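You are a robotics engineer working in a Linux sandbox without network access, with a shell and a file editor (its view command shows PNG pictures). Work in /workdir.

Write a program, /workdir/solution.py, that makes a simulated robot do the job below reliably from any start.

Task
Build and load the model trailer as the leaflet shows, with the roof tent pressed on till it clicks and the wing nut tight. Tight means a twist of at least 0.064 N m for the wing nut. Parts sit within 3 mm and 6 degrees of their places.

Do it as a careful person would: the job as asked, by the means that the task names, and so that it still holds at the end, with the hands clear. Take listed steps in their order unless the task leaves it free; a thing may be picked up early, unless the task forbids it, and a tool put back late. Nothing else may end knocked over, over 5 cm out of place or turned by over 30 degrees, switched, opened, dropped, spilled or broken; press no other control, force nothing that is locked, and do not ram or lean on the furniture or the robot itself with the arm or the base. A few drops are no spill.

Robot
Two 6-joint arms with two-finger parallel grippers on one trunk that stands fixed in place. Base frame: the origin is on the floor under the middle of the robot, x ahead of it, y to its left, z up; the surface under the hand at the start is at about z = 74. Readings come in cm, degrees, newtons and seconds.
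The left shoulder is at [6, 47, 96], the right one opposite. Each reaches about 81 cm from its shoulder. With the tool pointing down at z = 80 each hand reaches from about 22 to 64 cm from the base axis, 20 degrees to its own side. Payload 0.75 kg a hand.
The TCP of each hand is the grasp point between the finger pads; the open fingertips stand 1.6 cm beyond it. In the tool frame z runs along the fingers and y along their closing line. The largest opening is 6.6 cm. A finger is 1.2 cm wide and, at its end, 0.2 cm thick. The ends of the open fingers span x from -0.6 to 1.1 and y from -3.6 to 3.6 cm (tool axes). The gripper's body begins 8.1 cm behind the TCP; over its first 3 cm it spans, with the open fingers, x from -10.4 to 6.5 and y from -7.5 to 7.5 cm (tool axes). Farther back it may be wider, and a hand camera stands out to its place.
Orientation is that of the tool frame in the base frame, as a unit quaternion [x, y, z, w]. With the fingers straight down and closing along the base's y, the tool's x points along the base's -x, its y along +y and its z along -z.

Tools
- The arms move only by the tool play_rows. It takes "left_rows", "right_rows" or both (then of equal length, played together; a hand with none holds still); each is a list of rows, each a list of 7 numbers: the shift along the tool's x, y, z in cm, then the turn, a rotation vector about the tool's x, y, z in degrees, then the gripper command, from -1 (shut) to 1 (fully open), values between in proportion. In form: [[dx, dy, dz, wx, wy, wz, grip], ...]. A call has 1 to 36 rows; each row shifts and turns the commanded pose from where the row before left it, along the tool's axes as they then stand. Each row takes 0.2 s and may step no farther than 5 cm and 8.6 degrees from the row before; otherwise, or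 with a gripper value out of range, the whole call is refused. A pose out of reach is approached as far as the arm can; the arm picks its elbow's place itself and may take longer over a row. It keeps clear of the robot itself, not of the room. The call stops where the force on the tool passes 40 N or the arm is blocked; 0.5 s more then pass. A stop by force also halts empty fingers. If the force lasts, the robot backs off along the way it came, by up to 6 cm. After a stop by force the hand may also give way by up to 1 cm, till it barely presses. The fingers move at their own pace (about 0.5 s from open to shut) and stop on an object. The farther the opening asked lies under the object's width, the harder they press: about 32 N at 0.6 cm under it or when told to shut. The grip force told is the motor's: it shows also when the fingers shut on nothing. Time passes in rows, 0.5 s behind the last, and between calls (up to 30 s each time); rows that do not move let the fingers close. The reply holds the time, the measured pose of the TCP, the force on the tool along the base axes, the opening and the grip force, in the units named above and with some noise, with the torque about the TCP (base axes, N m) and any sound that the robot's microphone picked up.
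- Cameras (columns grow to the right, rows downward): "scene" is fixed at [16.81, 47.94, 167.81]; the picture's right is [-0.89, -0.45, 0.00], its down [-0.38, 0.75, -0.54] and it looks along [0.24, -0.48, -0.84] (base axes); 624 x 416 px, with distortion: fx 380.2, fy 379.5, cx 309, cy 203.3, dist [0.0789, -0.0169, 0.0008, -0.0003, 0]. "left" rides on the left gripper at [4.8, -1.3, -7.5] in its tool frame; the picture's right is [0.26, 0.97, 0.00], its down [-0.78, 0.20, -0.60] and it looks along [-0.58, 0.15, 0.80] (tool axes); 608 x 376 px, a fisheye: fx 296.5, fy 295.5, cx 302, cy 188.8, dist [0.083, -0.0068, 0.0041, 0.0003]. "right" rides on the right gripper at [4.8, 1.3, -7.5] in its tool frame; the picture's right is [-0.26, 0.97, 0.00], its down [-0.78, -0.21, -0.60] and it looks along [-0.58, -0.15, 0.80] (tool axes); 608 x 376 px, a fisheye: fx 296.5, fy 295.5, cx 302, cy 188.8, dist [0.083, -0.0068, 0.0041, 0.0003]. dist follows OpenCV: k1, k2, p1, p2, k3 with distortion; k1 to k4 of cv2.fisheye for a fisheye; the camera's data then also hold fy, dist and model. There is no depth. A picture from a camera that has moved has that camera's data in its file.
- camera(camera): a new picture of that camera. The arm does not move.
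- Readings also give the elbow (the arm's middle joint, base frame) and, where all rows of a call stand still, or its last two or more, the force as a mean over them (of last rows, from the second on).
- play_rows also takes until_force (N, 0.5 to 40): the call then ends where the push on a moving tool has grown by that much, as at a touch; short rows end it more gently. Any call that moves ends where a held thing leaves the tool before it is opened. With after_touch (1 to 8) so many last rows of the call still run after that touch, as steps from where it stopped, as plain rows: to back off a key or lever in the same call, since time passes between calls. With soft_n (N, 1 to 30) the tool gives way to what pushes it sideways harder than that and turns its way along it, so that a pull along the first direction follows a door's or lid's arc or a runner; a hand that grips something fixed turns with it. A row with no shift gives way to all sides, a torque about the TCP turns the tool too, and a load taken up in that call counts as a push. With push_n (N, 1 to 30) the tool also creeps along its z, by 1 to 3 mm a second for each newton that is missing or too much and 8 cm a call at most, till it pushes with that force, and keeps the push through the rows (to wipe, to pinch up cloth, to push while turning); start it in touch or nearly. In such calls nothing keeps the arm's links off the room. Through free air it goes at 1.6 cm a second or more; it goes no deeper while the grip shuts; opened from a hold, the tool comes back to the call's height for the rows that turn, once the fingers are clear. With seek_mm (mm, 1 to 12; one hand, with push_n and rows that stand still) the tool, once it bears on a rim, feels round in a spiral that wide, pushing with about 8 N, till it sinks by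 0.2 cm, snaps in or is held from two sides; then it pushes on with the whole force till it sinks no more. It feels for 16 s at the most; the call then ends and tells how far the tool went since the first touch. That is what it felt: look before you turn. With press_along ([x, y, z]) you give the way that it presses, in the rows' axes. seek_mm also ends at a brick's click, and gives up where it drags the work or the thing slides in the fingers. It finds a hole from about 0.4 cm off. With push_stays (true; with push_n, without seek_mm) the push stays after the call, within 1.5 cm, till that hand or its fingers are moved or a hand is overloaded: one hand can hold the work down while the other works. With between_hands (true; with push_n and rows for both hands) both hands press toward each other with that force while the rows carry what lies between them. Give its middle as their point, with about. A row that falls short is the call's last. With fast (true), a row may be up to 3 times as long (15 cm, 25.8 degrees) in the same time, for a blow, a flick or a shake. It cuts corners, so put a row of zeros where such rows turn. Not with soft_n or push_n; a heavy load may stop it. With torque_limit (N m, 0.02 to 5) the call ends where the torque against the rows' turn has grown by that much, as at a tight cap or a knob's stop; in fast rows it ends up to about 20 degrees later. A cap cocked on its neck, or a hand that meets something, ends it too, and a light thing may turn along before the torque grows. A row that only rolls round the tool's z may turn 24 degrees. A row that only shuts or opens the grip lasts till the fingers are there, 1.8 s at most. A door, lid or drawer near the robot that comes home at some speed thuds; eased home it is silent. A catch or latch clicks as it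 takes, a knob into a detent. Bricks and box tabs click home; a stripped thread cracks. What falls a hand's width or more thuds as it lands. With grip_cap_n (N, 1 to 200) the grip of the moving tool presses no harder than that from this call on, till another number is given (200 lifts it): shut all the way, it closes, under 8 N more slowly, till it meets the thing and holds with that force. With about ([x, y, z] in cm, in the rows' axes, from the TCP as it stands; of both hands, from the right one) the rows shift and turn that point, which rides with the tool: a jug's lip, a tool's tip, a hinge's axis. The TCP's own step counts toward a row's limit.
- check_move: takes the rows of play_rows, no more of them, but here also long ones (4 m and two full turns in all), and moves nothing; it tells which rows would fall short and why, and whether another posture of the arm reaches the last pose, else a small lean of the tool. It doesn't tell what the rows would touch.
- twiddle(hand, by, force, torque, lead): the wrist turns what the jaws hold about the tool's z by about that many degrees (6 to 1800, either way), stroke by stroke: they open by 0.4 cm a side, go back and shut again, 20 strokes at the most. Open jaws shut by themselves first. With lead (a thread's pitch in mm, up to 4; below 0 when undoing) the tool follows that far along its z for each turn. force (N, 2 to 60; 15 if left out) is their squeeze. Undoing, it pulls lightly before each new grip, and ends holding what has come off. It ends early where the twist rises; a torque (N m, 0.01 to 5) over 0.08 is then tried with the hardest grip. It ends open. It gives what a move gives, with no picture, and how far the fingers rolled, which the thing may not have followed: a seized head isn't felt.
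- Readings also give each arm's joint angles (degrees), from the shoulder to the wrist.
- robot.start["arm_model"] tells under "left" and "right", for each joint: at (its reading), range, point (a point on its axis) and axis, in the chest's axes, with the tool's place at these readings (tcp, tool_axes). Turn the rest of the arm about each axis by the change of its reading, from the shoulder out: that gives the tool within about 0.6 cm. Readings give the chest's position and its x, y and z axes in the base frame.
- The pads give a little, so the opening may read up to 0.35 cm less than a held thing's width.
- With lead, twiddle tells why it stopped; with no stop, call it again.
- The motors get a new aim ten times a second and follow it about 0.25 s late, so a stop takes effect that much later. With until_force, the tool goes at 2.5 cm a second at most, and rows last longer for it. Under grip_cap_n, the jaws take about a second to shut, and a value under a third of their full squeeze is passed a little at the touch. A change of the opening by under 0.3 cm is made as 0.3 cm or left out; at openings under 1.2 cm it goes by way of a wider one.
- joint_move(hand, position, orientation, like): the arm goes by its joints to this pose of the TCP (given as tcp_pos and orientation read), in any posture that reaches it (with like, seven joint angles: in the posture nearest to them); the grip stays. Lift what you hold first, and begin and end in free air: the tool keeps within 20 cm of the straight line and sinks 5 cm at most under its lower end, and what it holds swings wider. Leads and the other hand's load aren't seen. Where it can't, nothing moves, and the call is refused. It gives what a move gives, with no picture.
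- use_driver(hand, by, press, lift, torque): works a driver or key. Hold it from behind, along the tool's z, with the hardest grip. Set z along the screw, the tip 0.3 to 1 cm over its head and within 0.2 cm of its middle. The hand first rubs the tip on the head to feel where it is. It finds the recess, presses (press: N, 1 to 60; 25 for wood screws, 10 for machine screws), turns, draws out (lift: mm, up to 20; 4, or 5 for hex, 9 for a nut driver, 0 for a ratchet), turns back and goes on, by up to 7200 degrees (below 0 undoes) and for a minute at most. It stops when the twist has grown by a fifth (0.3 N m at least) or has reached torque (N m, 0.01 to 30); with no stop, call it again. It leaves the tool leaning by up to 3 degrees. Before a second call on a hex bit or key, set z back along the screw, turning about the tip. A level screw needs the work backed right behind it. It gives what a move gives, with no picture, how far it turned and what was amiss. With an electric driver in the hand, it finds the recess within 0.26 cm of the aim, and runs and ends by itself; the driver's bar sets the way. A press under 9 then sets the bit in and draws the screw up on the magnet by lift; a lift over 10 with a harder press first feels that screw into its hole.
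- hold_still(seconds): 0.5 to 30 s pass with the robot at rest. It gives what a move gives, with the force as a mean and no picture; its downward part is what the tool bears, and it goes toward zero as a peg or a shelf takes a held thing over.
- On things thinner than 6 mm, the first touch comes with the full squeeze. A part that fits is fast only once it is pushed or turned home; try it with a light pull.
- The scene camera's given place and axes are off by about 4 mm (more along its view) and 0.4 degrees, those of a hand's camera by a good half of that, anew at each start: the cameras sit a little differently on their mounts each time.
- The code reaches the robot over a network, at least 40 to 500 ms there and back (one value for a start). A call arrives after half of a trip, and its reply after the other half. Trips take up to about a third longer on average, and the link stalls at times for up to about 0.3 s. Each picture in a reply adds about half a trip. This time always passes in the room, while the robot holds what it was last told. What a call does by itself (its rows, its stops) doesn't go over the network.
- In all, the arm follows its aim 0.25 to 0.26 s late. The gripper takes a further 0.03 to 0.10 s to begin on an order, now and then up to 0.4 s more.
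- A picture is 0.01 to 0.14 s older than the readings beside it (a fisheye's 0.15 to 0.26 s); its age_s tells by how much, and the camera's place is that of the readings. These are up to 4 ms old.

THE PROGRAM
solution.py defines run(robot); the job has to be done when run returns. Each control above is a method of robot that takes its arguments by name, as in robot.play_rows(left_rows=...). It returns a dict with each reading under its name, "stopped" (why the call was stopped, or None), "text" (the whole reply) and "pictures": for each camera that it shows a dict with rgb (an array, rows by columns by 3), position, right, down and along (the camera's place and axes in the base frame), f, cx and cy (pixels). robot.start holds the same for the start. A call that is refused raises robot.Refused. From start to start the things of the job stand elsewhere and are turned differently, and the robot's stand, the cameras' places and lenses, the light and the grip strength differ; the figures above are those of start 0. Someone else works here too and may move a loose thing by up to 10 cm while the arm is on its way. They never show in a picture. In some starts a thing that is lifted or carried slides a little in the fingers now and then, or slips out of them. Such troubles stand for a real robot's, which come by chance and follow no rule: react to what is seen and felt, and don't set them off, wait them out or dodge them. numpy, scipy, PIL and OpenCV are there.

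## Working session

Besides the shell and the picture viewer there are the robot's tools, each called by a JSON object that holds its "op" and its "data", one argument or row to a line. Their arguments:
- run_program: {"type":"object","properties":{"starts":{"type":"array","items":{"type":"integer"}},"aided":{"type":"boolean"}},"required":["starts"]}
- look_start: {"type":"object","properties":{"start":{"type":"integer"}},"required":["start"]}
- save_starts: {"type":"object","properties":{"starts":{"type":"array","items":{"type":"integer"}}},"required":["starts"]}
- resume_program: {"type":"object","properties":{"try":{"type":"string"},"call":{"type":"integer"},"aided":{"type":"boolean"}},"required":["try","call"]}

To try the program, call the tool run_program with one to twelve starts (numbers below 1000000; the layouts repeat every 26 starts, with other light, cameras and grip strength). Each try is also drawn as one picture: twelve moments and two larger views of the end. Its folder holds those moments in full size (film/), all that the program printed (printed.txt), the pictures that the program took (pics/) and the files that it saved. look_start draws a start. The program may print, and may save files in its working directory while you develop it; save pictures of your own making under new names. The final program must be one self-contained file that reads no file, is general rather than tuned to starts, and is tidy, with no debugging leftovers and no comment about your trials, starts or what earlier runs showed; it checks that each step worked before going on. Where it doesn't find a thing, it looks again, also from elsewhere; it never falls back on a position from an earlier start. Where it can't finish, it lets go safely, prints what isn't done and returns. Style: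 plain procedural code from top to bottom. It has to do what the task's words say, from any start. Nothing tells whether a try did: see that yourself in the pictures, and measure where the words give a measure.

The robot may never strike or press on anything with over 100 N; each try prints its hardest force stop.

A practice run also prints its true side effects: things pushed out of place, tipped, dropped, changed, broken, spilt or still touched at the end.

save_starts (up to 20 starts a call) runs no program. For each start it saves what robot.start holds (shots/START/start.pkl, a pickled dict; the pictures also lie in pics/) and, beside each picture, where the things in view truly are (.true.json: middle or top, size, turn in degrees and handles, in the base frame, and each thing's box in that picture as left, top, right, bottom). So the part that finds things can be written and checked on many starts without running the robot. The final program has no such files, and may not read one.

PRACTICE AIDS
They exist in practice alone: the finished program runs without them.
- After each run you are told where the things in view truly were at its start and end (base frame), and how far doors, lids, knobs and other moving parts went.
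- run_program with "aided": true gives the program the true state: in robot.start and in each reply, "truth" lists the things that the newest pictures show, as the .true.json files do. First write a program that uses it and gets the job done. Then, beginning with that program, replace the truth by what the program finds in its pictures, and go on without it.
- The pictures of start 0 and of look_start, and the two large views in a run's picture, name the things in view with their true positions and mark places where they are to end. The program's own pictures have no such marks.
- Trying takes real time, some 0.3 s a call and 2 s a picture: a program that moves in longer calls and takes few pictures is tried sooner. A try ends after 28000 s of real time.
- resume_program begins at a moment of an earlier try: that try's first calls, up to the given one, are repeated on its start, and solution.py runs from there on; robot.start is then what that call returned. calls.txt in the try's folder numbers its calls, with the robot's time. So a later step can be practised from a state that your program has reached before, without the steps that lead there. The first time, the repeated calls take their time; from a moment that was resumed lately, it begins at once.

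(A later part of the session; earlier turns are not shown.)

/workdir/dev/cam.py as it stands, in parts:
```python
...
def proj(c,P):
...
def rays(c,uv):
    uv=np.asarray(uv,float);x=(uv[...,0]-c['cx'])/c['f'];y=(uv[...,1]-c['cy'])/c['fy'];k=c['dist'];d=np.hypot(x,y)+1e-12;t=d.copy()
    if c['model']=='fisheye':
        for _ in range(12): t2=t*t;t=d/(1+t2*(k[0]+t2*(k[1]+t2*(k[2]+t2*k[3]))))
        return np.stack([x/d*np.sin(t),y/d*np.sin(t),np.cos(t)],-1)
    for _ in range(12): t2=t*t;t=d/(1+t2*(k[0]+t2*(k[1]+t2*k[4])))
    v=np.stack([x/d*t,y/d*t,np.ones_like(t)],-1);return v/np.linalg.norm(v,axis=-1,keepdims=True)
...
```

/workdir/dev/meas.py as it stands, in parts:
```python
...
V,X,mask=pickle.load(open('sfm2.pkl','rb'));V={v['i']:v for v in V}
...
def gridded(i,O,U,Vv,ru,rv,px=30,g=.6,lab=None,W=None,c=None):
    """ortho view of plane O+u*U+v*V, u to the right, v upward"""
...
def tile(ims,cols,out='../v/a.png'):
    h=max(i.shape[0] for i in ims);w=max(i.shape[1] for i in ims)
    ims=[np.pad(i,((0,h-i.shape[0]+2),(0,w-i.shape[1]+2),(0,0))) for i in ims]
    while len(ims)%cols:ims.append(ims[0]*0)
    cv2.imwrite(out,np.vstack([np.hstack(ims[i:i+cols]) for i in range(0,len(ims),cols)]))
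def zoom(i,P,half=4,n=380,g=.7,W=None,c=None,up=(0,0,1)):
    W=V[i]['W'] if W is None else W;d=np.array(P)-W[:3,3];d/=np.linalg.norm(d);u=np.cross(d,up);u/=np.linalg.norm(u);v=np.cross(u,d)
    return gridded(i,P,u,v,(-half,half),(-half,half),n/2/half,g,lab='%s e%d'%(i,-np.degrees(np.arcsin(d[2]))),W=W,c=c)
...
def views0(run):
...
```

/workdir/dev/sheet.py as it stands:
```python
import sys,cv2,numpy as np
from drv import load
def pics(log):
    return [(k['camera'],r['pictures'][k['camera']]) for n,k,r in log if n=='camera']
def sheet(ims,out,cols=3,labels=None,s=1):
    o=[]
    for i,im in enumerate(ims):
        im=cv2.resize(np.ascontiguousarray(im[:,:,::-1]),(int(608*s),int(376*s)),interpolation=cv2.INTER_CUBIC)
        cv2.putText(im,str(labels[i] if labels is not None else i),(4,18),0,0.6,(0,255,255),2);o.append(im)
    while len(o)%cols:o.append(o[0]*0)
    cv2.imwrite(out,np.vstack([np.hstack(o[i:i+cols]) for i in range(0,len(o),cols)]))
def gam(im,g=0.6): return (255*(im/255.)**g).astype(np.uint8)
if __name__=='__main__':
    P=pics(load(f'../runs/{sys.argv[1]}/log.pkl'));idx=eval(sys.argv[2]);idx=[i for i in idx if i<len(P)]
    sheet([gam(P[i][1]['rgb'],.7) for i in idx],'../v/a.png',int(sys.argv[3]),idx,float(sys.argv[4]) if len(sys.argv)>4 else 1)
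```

{"op": "run_program", "data": {
  "starts": [0],
  "aided": true
}}

```text
start 0: the program ran to its end; ended at 213 s after 148 calls; force stops 1, the hardest at 40 N; side effects: none; picture: runs/007_start0/film.png
truly, at the start (base frame, cm): model water tank middle [66.6, 27.2, 75.9], turned -46.0 degrees; model cool box middle [57.0, 22.7, 76.6], turned -90.0 degrees; model tool chest middle [57.0, 15.4, 76.4], turned -90.0 degrees; model gas bottle middle [34.8, 15.7, 77.1], turned -174.0 degrees; model fuel can middle [49.0, 30.7, 77.1], turned -90.0 degrees; model mudguard middle [48.5, 36.8, 75.1], turned -179.0 degrees; long side panel middle [33.5, 4.2, 77.0], turned -90.0 degrees; short end panel middle [38.0, -34.3, 77.0], turned -90.0 degrees; rack hoop middle [47.8, -32.3, 79.8], turned -90.0 degrees; model fuel can middle [49.0, 23.9, 77.1], turned -90.0 degrees; model mudguard middle [31.0, 33.2, 75.6], turned -7.0 degrees; long side panel middle [33.5, -16.8, 77.0], turned -90.0 degrees; short end panel middle [33.0, -34.3, 77.0], turned -90.0 degrees; rack hoop middle [43.0, -32.3, 79.8], turned -90.0 degrees; roof rack middle [56.5, -35.8, 77.6], turned -90.0 degrees; trailer spare wheel middle [40.5, 17.7, 76.1], turned -90.0 degrees
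truly, at the end (base frame, cm): model water tank middle [68.2, 27.5, 75.9], turned -50.0 degrees; model cool box middle [59.0, 23.8, 76.6], turned -92.0 degrees; model tool chest middle [58.8, 16.5, 76.4], turned -92.0 degrees; model gas bottle middle [36.7, 17.5, 77.1], turned -176.0 degrees; model fuel can middle [51.3, 32.0, 77.1], turned -92.0 degrees; model mudguard middle [48.6, 36.9, 75.1], turned 179.0 degrees; long side panel middle [35.0, 6.0, 77.0], turned -92.0 degrees; short end panel middle [38.3, -32.6, 77.0], turned -92.0 degrees; rack hoop middle [48.2, -30.9, 79.8], turned -92.0 degrees; model fuel can middle [51.1, 25.2, 77.1], turned -92.0 degrees; model mudguard middle [32.1, 34.2, 75.6], turned 2.0 degrees; long side panel middle [34.8, -14.7, 76.5], turned -92.0 degrees; short end panel middle [33.3, -32.5, 77.0], turned -92.0 degrees; rack hoop middle [39.9, -29.3, 77.5], turned -83.0 degrees; roof rack middle [57.8, -35.1, 77.6], turned -93.0 degrees; trailer spare wheel middle [42.4, 19.3, 76.1], turned -92.0 degrees
, -0.8] 2.6 None 
  width 2.6 0.1 []
pic 20 right 
right [56.5, -35.8, 88] [-0.04  0.05  0.06] [0.  0.6 0.4] [-8.7, -1.8, 0.4] 6.6 None 
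  width 6.6 0.1 []
pic 21 right 
right [51.5, -35.8, 88] [ 0.09 -0.1  -0.76] [-0.1  1.  -0. ] [9.0, 0.8, -1.8] 2.02 None 
right [51.5, -35.8, 77.9] [ 0.16 -0.11  0.59] [ 0.1 -0.4 -0.1] [1.8, 0.2, 1.8] 2.02 None 
  width 2.02 0.1 []
pic 22 right 
  width 0.41 32.3 []
right [51.5, -35.8, 80] [-0.55 -0.25 -1.22] [-0.4  1.7 -0.3] [-0.1, 0.3, -5.8] 0.41 None 
  width 0.41 32.1 []
pic 23 right rack
right [51.5, -35.8, 94] [-0.11 -0.13 -1.16] [-0.4  1.4 -0.3] [1.1, 0.3, -3.9] 0.41 None 
  width 0.41 32.3 []
pic 24 right 
right [36, -8, 102] [-0.38  0.14 -0.03] [-0.4 -0.5  0.1] [-6.3, -7.7, -3.1] 0.41 None 
  width 0.41 32.2 []
pic 25 right 
pic 26 left ([41, -3, 100], [0, 1, 0])
pic 27 left ([41, -3, 100], [0, 1, -0.5])
pic 28 left ([41, -3, 100], [-0.4, 1, 0.6])
STOP stopped in row 3 (left hand): the force on the tool passed its limit at 40 N (the readings are from after the stop); the commanded pose is now the measured one
right [51.5, -35.8, 94] [ 0.37 -0.85 -0.16] [ 1.   0.2 -2. ] [10.0, 1.4, -1.6] 0.41 None 
right [51.5, -35.8, 80] [ 0.61 -0.46  1.27] [ 1.7 -1.2 -1.8] [0.8, 0.0, 1.5] 0.41 None 
right [51.5, -35.8, 77.8] [ 0.62 -0.43  1.18] [ 1.7 -1.2 -1.7] [0.5, -0.3, 1.3] 0.41 None 
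  width 2.01 0.1 []
right [51.5, -35.8, 92] [-0.19 -0.67 -0.26] [ 1.3  0.2 -1.6] [0.7, 0.3, -2.8] 2.01 None 
pic 29 right 
right [50, -12.3, 92] [ 0.93 -0.52  1.18] [ 1.2 -0.9 -1.8] [-9.4, -7.3, -2.9] 2.01 None 
  width 2.01 0.1 []
pic 30 right 
right [50, -9.65, 83.2] [ 1.22 -0.69  1.37] [ 1.  -0.7 -1.8] [-7.9, -7.5, 1.7] 2.01 None 
  width 2.01 0.0 []
pic 31 right 
  width 0.0 25.0 []
pic 32 right rib
right [45, -5, 83.1] [ 1.61 -0.66  0.47] [ 0.4 -0.7 -1.9] [7.7, 8.1, -0.7] 0.0 None 
  width 0.0 24.5 []
pic 33 right 
  width 2.01 0.1 []
right [45, -5, 95] [ 1.42 -0.73  1.06] [ 0.6 -0.9 -2.1] [-2.1, -2.3, 1.4] 6.6 None 
  width 6.6 0.1 []
pic 34 right 
right [30, -30, 102] [ 0.3  -0.19  0.46] [ 1.1 -1.  -1.9] [3.5, 3.7, 1.3] 6.6 None 
pic 35 left ([27, 27, 74.5], [0, 0.05, 1])
pic 36 left ([27, 27, 74.5], [1, 0, 0.9])
pic 37 left ([27, 27, 74.5], [0, 1, 0.7])
pic 38 left ([27, 27, 74.5], [1, -1, 0.7])
pic 39 left ([27, 27, 74.5], [0, -1, 0.8])
pic 40 right ([31.7, -45.5, 76], [0, 0.05, 1])
pic 41 right ([31.7, -45.5, 76], [1, 0, 1.2])
pic 42 right ([31.7, -45.5, 76], [0, -1, 0.8])
pic 43 right ([31.7, -45.5, 76], [-1, -1, 0.9])
pic 44 scene
```

```bash
cd /workdir/dev; head -70 ../runs/007_start0/printed.txt | cut -c1-150; python3 sheet.py 007_start0 "range(0,24)" 4 0.75; cp ../v/a.png ../v/b.png; python3 sheet.py 007_start0 "range(24,45)" 4 0.75
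```

```text
right [33.5, -16.8, 88] [-0.08  0.1  -0.38] [-0.5  0.3 -0.1] [5.2, 6.5, -0.7] 2.6 None 
  width 2.6 0.0 []
pic 0 right 
right [33.5, -16.8, 78.8] [0.18 0.24 0.71] [ 0.5 -0.5 -0.1] [0.3, 1.2, 2.3] 2.6 None 
  width 2.6 0.0 []
pic 1 right 
  width 0.49 32.6 []
pic 2 right panel
right [33.5, -16.8, 81] [-0.35  0.2  -0.64] [-0.2  0.4  0. ] [0.2, 1.8, -4.7] 0.48 None 
right [33.5, -16.8, 90] [-0.15 -0.18 -0.79] [-0.8  0.6 -0.3] [1.2, 0.3, -3.3] 0.48 None 
  width 0.48 32.1 []
pic 3 right 
right [36, -5, 98] [ 0.08 -0.18  0.17] [-0.1  0.   0.3] [-4.9, -7.1, -3.1] 0.48 None 
  width 0.48 32.0 []
pic 4 right 
pic 5 left ([36, -5, 96], [0, 1, 0])
pic 6 left ([40, -5, 96], [0, 1, -0.2])
pic 7 left ([32, -5, 96], [-0.5, 1, -0.2])
right [33.5, -16.8, 88] [-0.04  0.12 -0.37] [-0.5  0.5 -0.4] [3.4, 5.4, -2.1] 0.48 None 
right [33.5, -16.8, 81] [0.08 0.31 0.56] [ 0.5 -0.6  0.1] [0.4, 0.1, 2.3] 0.48 None 
  width 0.48 32.5 []
pic 8 right 
right [33.5, -16.8, 78.7] [0.46 0.67 1.76] [ 1.5 -1.3  0.2] [-3.6, -2.9, 23.8] 0.49 None 
  width 2.69 0.1 []
right [33.5, -16.8, 92] [-0.17 -0.08 -0.67] [-0.7  0.6 -0.2] [0.2, -0.2, -3.3] 2.69 None 
pic 9 right 
right [43, -32.3, 92] [ 0.14  0.16 -0.46] [ 0.1  1.  -0.2] [7.1, 3.4, -1.0] 2.69 None 
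  width 2.69 0.0 []
pic 10 right 
right [43, -32.3, 84] [0.14 0.29 0.6 ] [ 0.8 -0.2 -0.1] [0.5, 1.3, 1.6] 2.69 None 
  width 2.69 0.1 []
pic 11 right 
  width 0.8 31.9 []
pic 12 right hoop
right [43, -32.3, 86] [-0.37  0.13 -0.75] [ 0.3  1.2 -0.1] [2.3, 0.6, -5.4] 0.78 None 
STOP stopped in row 3 (right hand): the held thing left the tool; the commanded pose is now the measured one
right [43, -32.3, 98] [0. 0. 0.] [0. 0. 0.] [-1.0, 0.1, 0.1] 0.0 stopped in row 3 (right hand): the held thing left the tool; the commanded pose is no
  width 0.0 24.9 []
pic 13 right 
right [36, -5, 102] [-0.29 -0.1  -0.11] [-0.3 -0.4  0.2] [-6.7, -8.6, -3.7] 0.0 None 
  width 0.0 25.0 []
pic 14 right 
pic 15 left ([36, -5, 97], [0, 1, 0])
pic 16 left ([40, -5, 95], [0, 1, -0.1])
pic 17 left ([32, -5, 96], [-0.6, 1, -0.1])
right [43, -32.3, 98] [ 0.03  0.04 -0.5 ] [-0.4  0.6 -0.1] [6.7, 2.7, -0.1] 0.0 None 
right [43, -32.3, 86] [0.21 0.09 0.48] [ 0.1 -0.5  0.4] [1.2, -0.2, 1.9] 0.0 None 
  width 0.0 24.5 []
pic 18 right 
right [43, -32.3, 83.9] [0.17 0.1  0.47] [ 0.1 -0.5  0.3] [0.7, 0.3, 2.0] 0.0 None 
  width 2.6 0.1 []
right [43, -32.3, 92] [-0.12 -0.09 -0.98] [-0.4  0.8  0.1] [0.9, 0.1, -4.2] 2.6 None 
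pic 19 right 
right [56.5, -41.3, 90] [-0.07 -0.03  0.18] [ 0.1  0.2 -0.6] [-7.5, -0.9, -0.8] 2.6 None 
  width 2.6 0.1 []
pic 20 right 
right [56.5, -35.8, 88] [-0.04  0.05  0.06] [0.  0.6 0.4] [-8.7, -1.8, 0.4] 6.6 None 
  width 6.6 0.1 []
pic 21 right 
right [51.5, -35.8, 88] [ 0.09 -0.1  -0.76] [-0.1  1.  -0. ] [9.0, 0.8, -1.8] 2.02 None 
right [51.5, -35.8, 77.9] [ 0.16 -0.11  0.59] [ 0.1 -0.4 -0.1] [1.8, 0.2, 1.8] 2.02 None 
  width 2.02 0.1 []
pic 22 right 
  width 0.41 32.3 []
right [51.5, -35.8, 80] [-0.55 -0.25 -1.22] [-0.4  1.7 -0.3] [-0.1, 0.3, -5.8] 0.41 None 
  width 0.41 32.1 []
pic 23 right rack
right [51.5, -35.8, 94] [-0.11 -0.13 -1.16] [-0.4  1.4 -0.3] [1.1, 0.3, -3.9] 0.41 None 
  width 0.41 32.3 []
pic 24 right 
```

View /workdir/v/b.png

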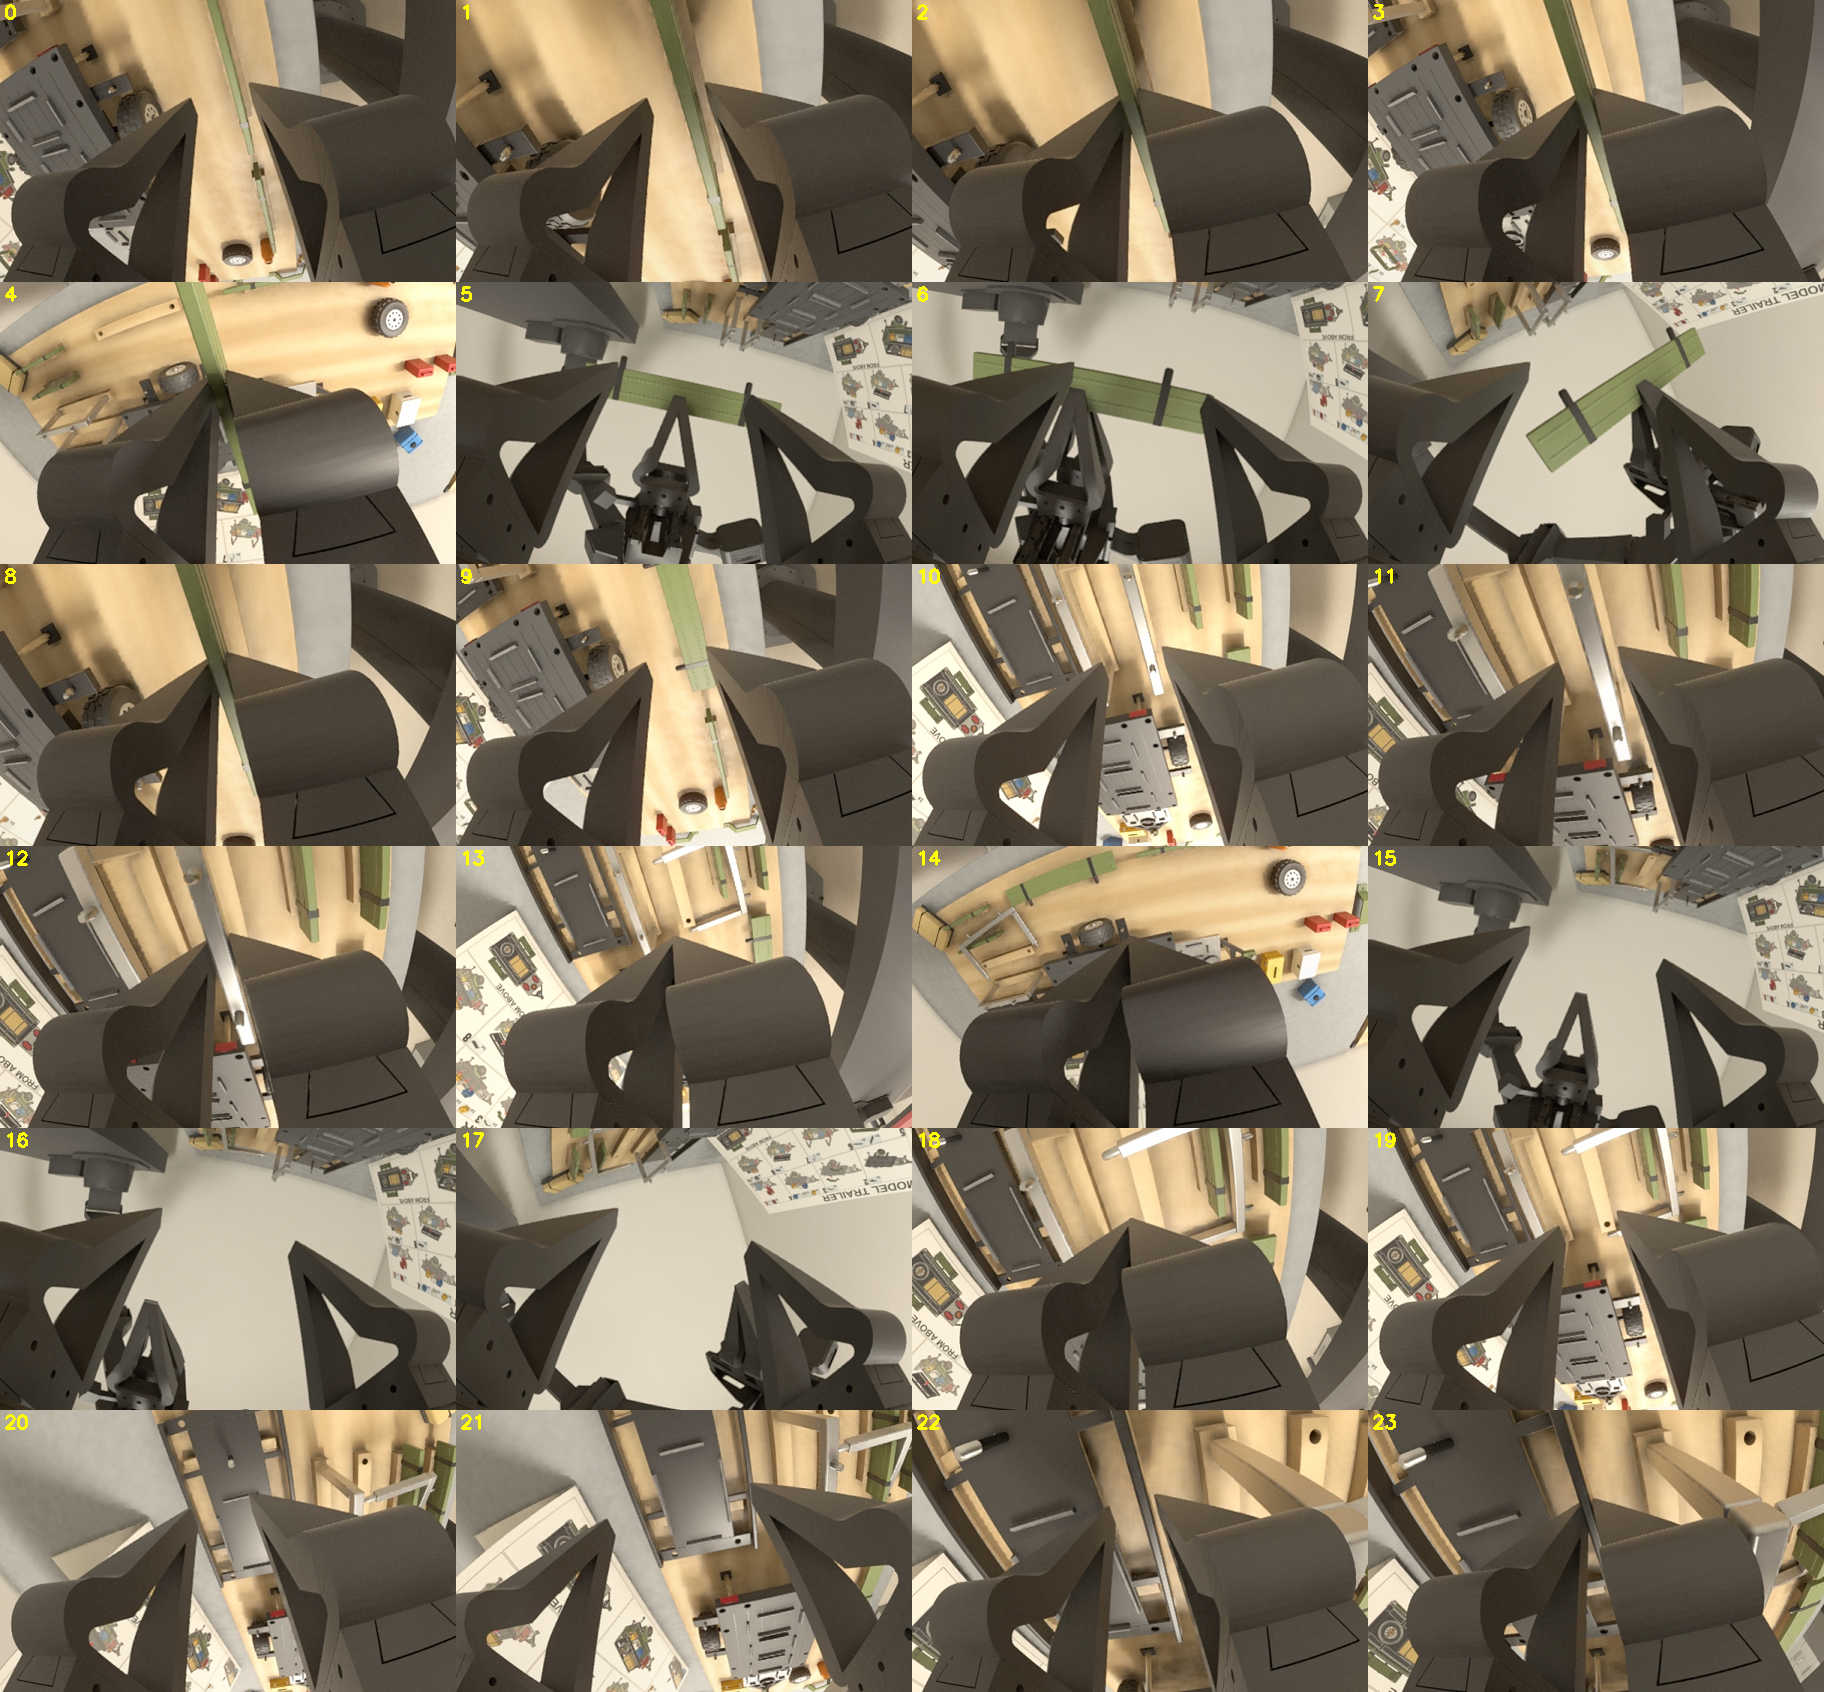

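View /workdir/v/a.png

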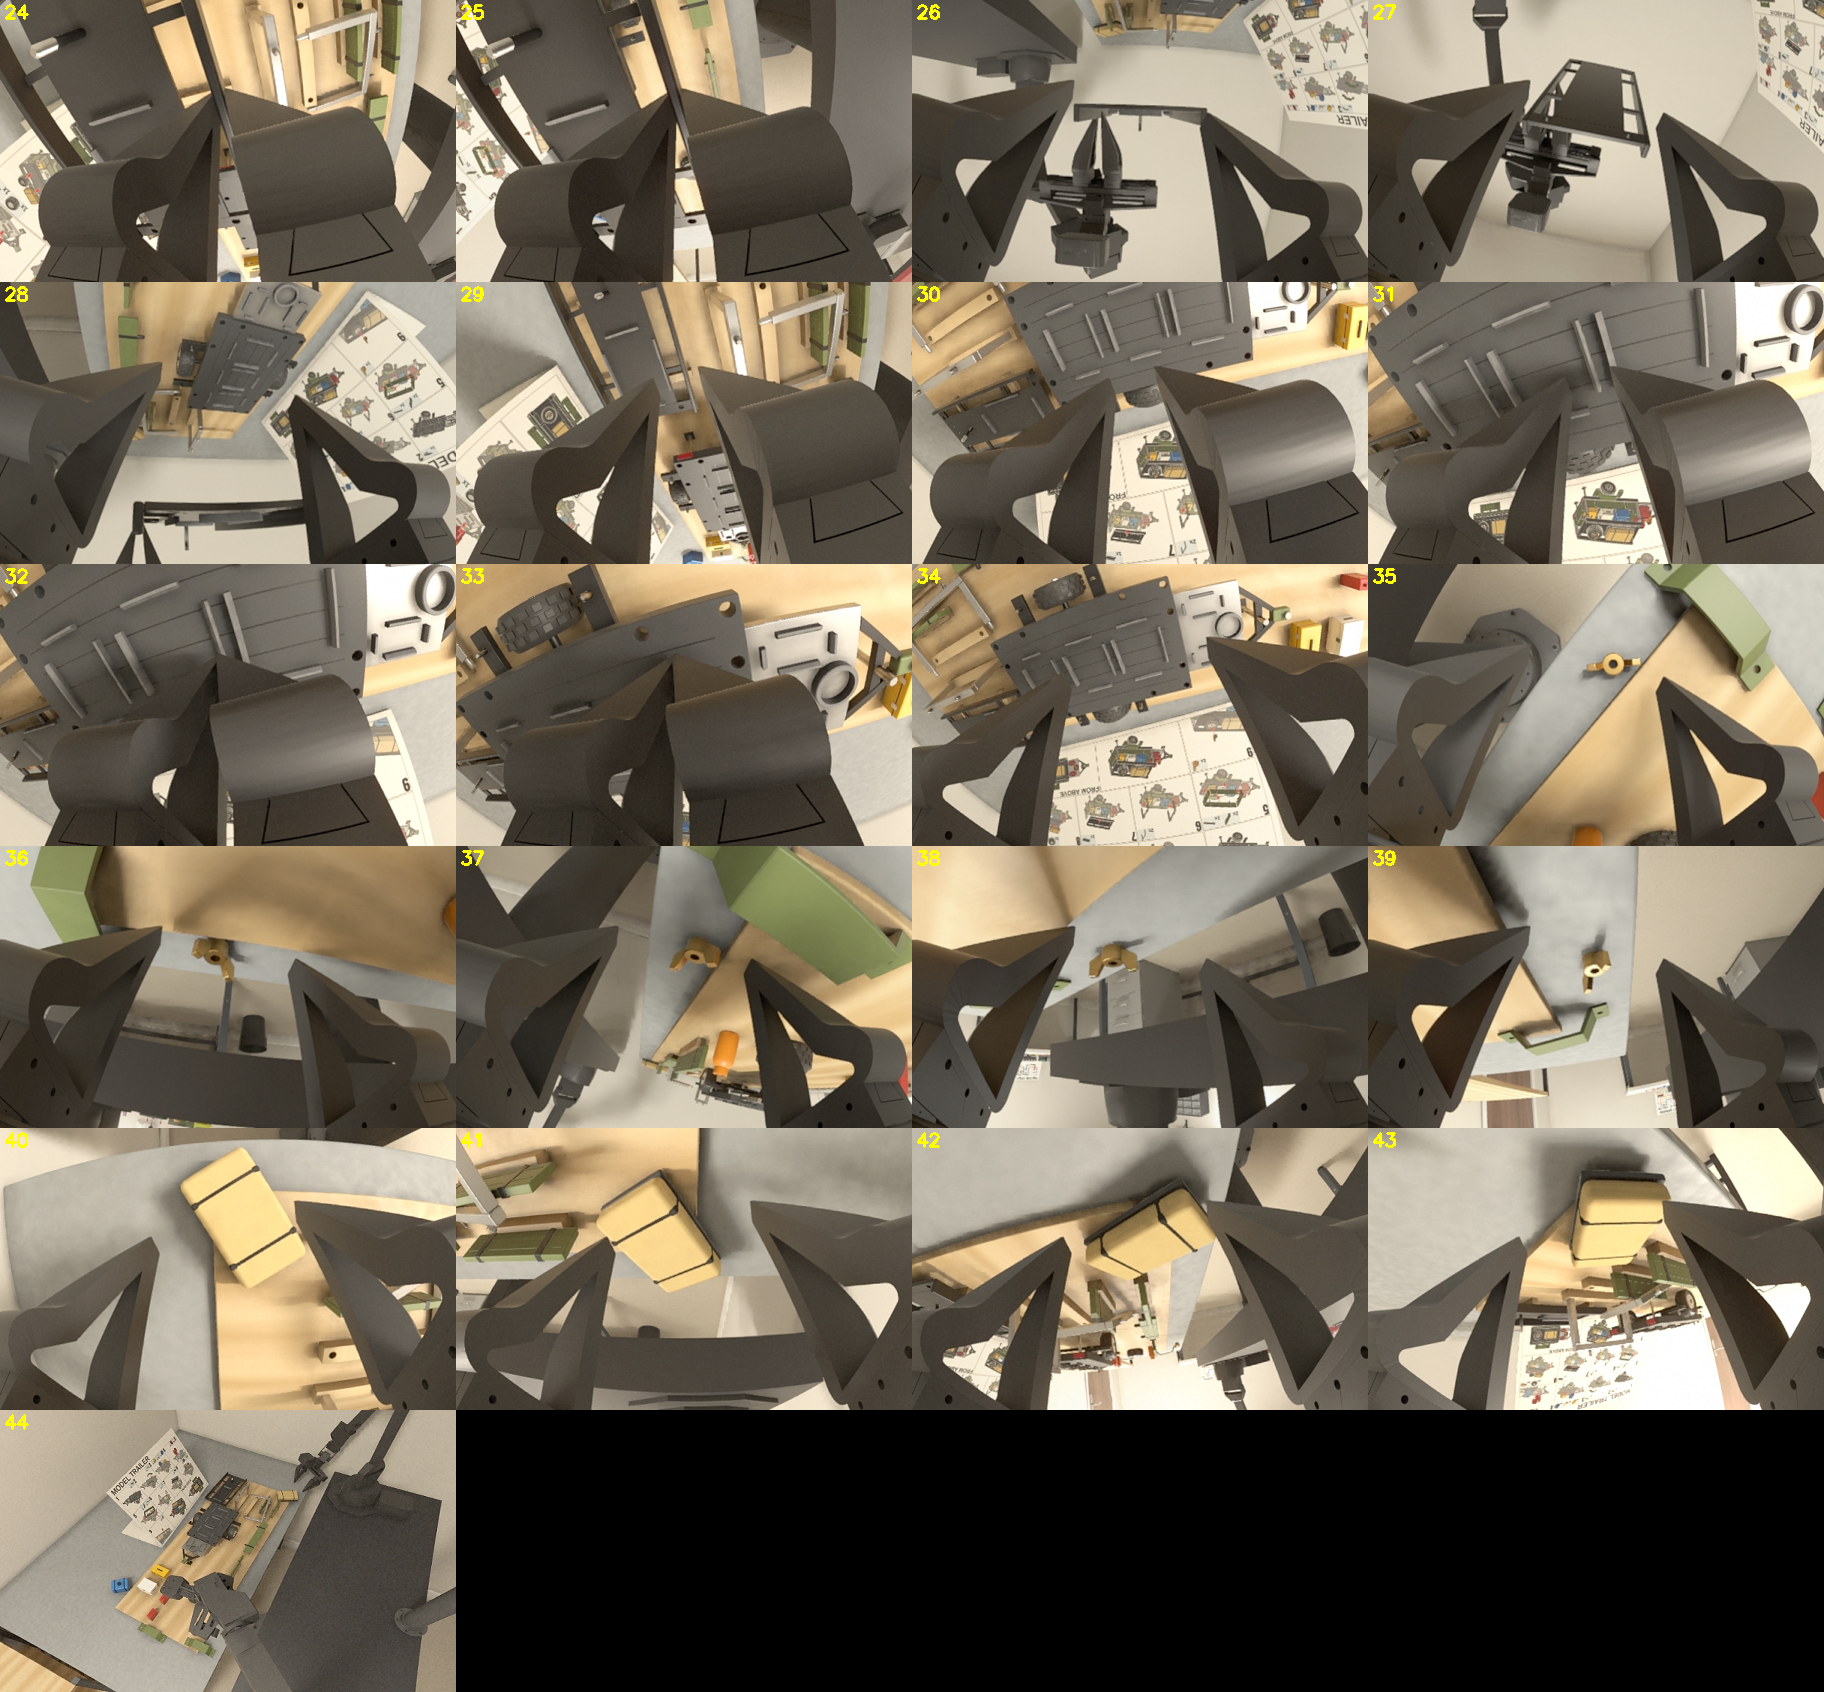

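```bash
cd /workdir/dev; cat > z.py <<'E'
from meas import *
def best(P,n=6,maxd=22,mind=0):
    out=[]
    for i,v in V.items():
        q=tf(inv(v['W']),P);u=proj(v['c'],q);d=np.linalg.norm(q)
        if q[2]>0 and mind<d<maxd and 25<u[0]<583 and 22<u[1]<350 and (u[1]<95 or 190<u[0]<400 if i<44 else u[1]<95 or 210<u[0]<400): out.append((d,i))
    return [i for d,i in sorted(out)[:n]]
def show(items,cols=6,n=310):
    ims=[]
    for P,half,k in items:
        ids=best(P,k);ims+=[zoom(i,P,half,n) for i in ids]+[np.zeros((n,n,3),np.uint8)]*(k-len(ids))
    tile(ims,cols)
E
python3 - <<'E'
from z import *
show([([66.6,27.2,76],4.5,3),([48.5,36.8,75],6,3),([57,22.7,76.6],4.5,6),([57,15.4,76.4],4.5,6),([49,23.9,77.1],3,6),([34.8,15.7,77.1],3,3),([40.5,17.7,76.1],3.5,3)])
E
```

```text
(no output)
```

View /workdir/v/a.png

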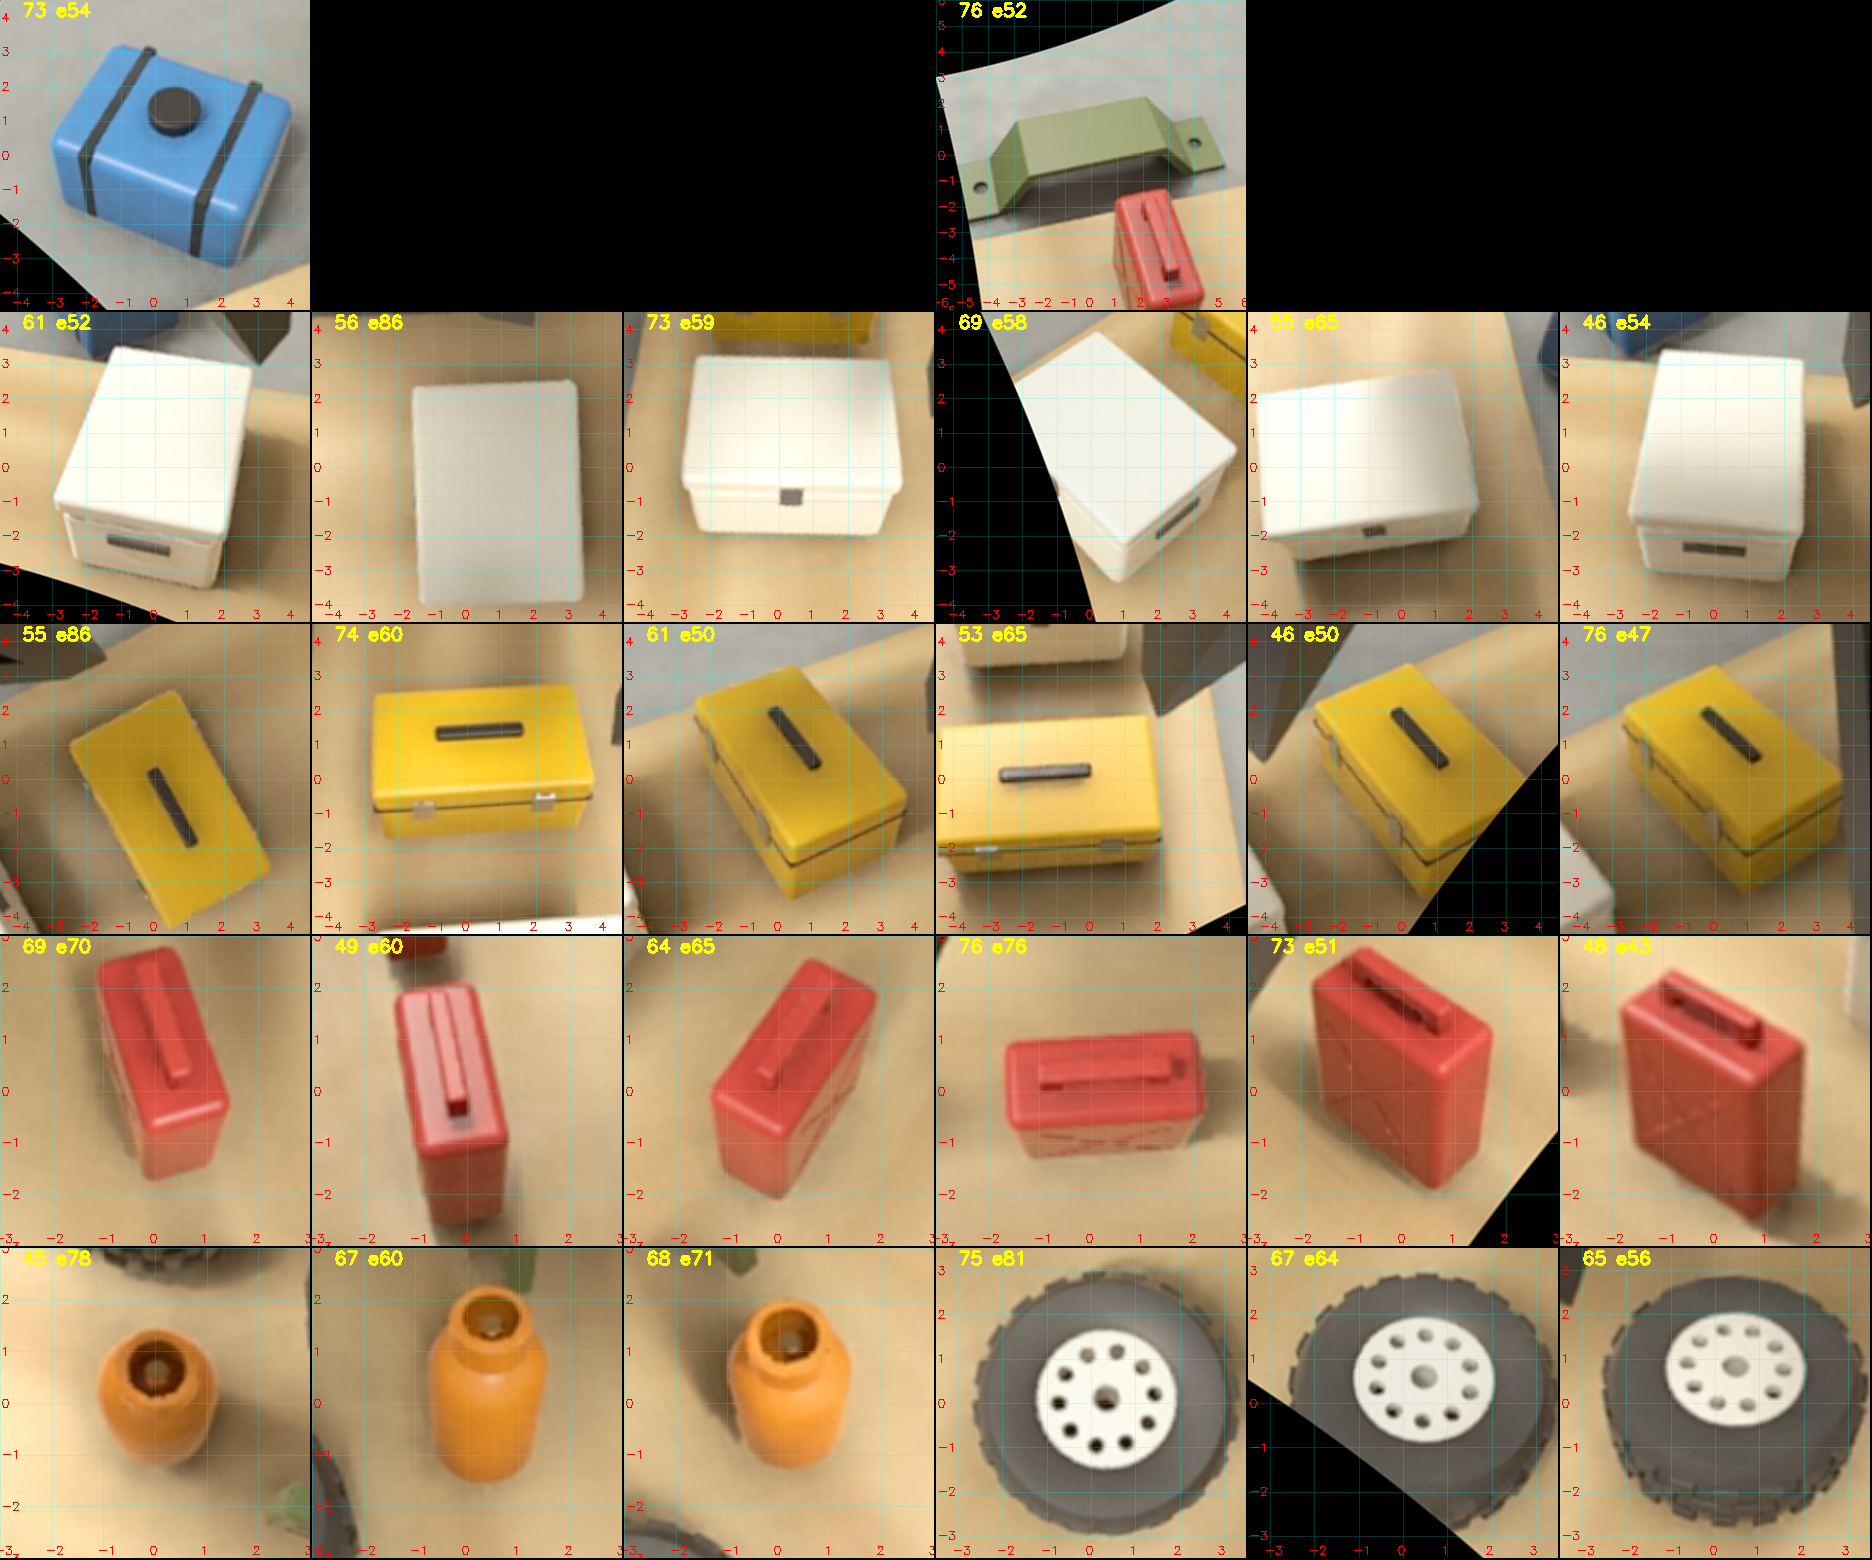

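```bash
cd /workdir/dev; python3 - <<'E'
from z import *
U=views0('007_start0')
n=370
def z(i,P,h): 
    im=zoom(i,P,h,n,g=.6,W=U[i]['W'],c=U[i]['c']);return im
def at(i,u,v,z0):
    W=U[i]['W'];d=W[:3,:3]@rays(U[i]['c'],[u,v]);return W[:3,3]+d*(z0-W[2,3])/d[2]
ims=[z(35,at(35,325,133,74.8),2.2),z(36,at(36,285,148,74.8),2.2),z(37,at(37,320,148,74.8),2.2),z(38,at(38,272,150,74.8),2.2),z(39,at(39,303,165,74.8),2.2)]
ims+=[z(40,at(40,322,120,77),5.5),z(41,at(41,272,135,77),5.5),z(42,at(42,320,135,77),5.5),z(43,at(43,340,125,77),5.5),z(39,at(39,250,240,75),6)]
tool=lambda i,p:tf(U[i]['tool']['right'],p)
ims+=[z(6,tool(6,[-5.7,0,2.2]),3.5),z(7,tool(7,[5.7,0,2.2]),3.5),z(26,tool(26,[0,4.5,1]),6.5),z(27,tool(27,[0,4.5,1]),7.5),z(28,tool(28,[0,3.5,1]),6)]
ims+=[z(22,at(22,50,45,78.5),2.5),z(24,at(24,80,50,95),2.5),z(18,at(18,300,25,76),3),z(22,at(22,536,35,76),2),z(12,at(12,255,40,84),2)]
tile(ims,5)
E
```

```text
(no output)
```

View /workdir/v/a.png

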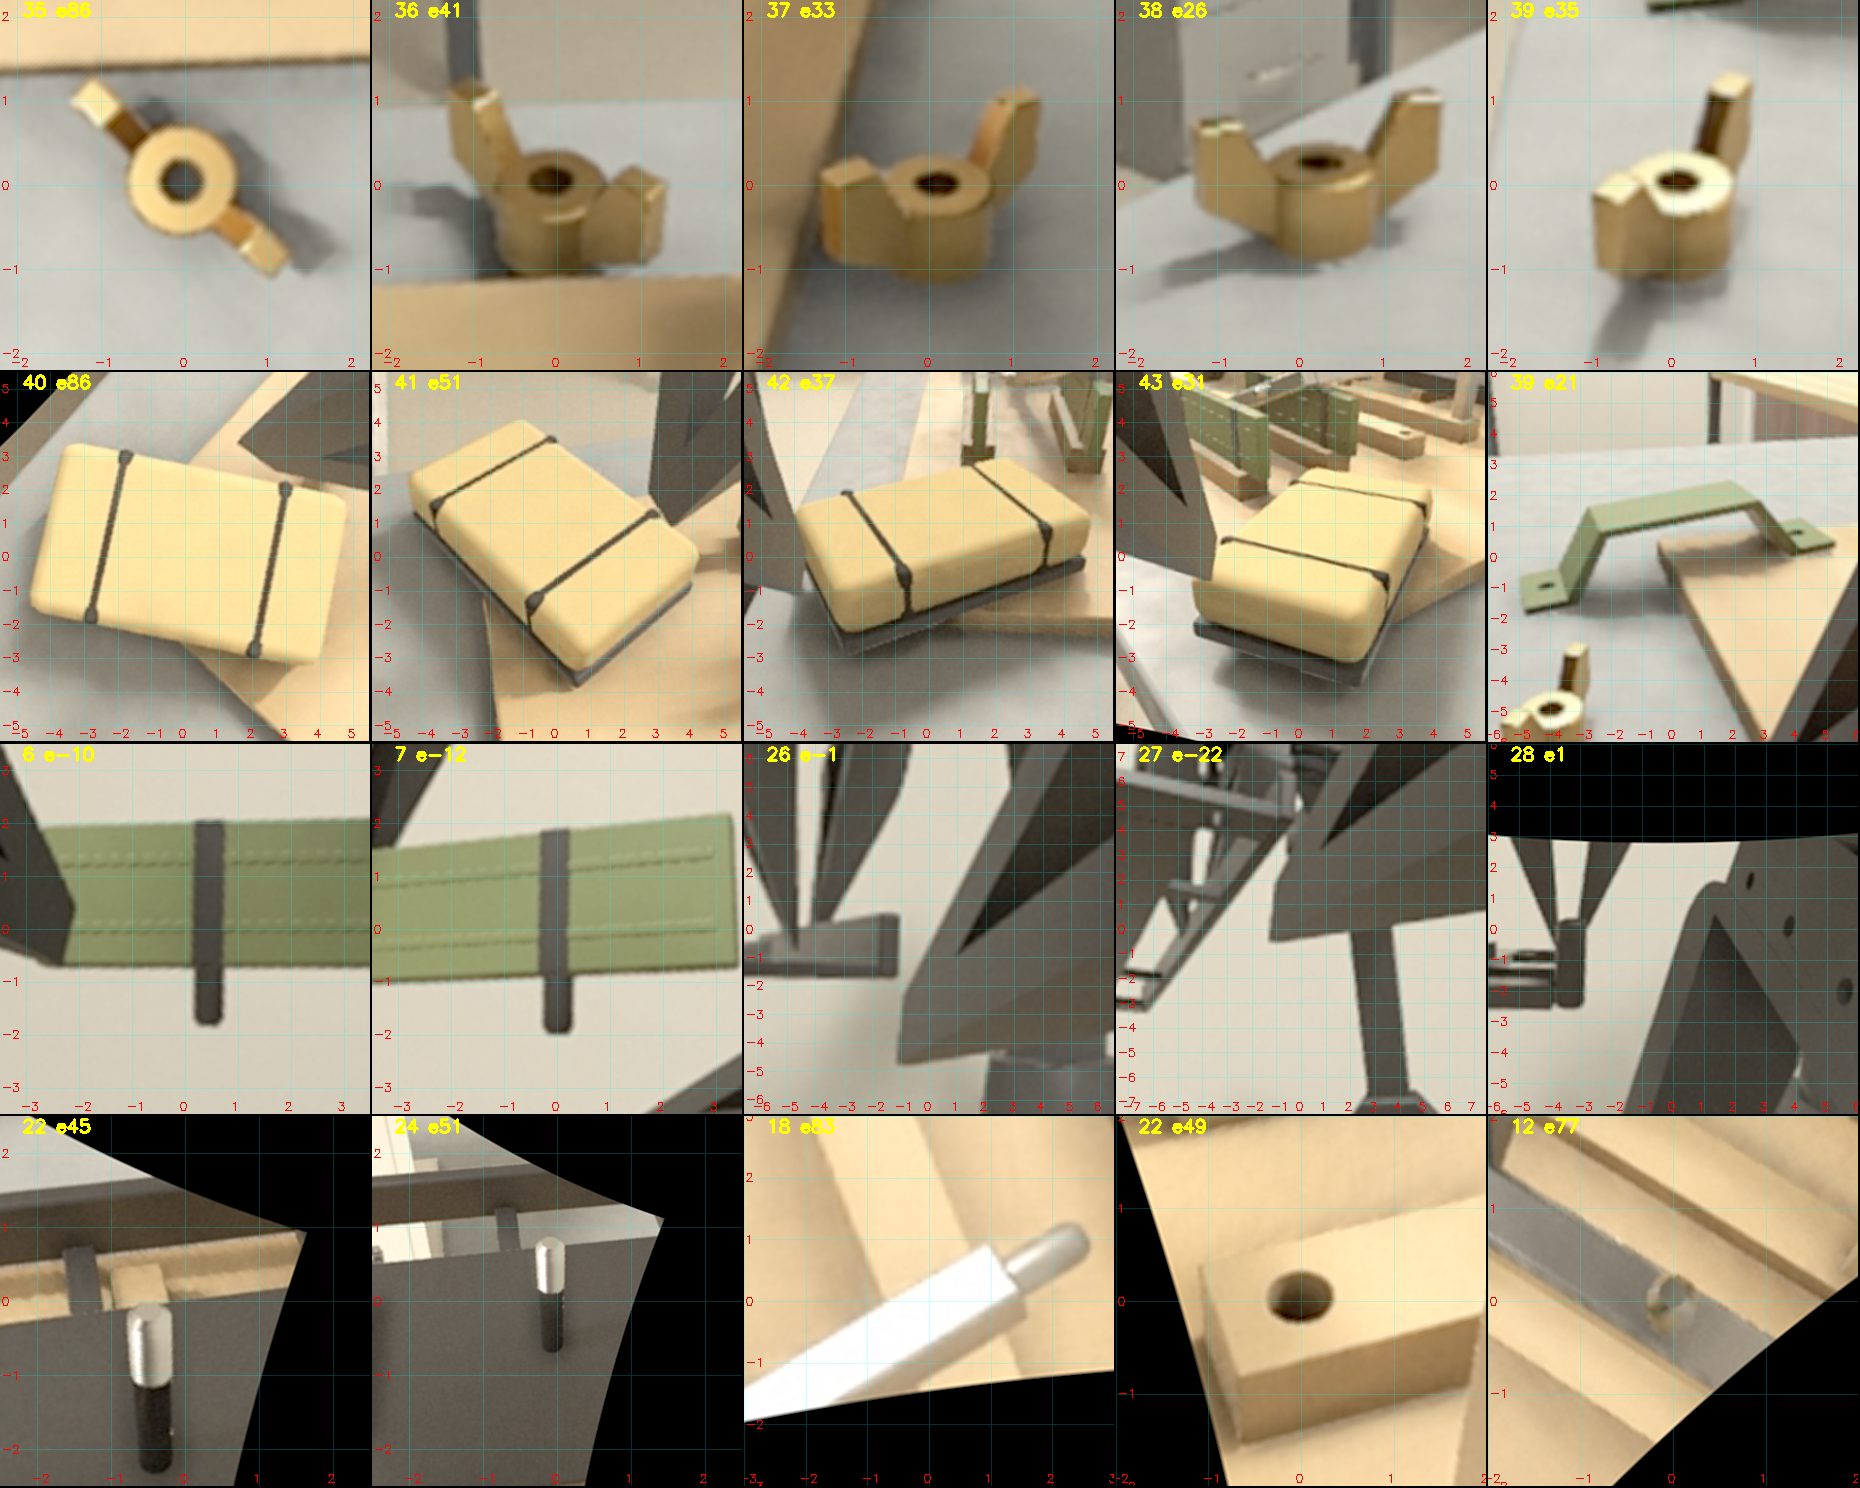

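```bash
cd /workdir/dev; python3 - <<'E'
from z import *
U=views0('007_start0')
ims=[gridded(i,[56.5,-35.8,76.7],[0,1,0],[-1,0,0],(-11.5,11.5),(-6.5,6.5),40,g=.45) for i in (2,10,14,32)]
ims+=[zoom(i,tf(U[i]['tool']['right'],p),h,520,g=.5,W=U[i]['W'],c=U[i]['c'])  for i,p,h in [(26,[0,-5,1],8),(27,[0,-5,1],8)]]
a=np.hstack(ims[4:]);ims=ims[:4]+[cv2.resize(a,(920,460))]
ims+=[cv2.resize(np.hstack([zoom(i,[56.5,-41,77.5],6,520,g=.5) for i in (11,35)]),(920,460))]
tile(ims,2)
E
```

```text
(no output)
```

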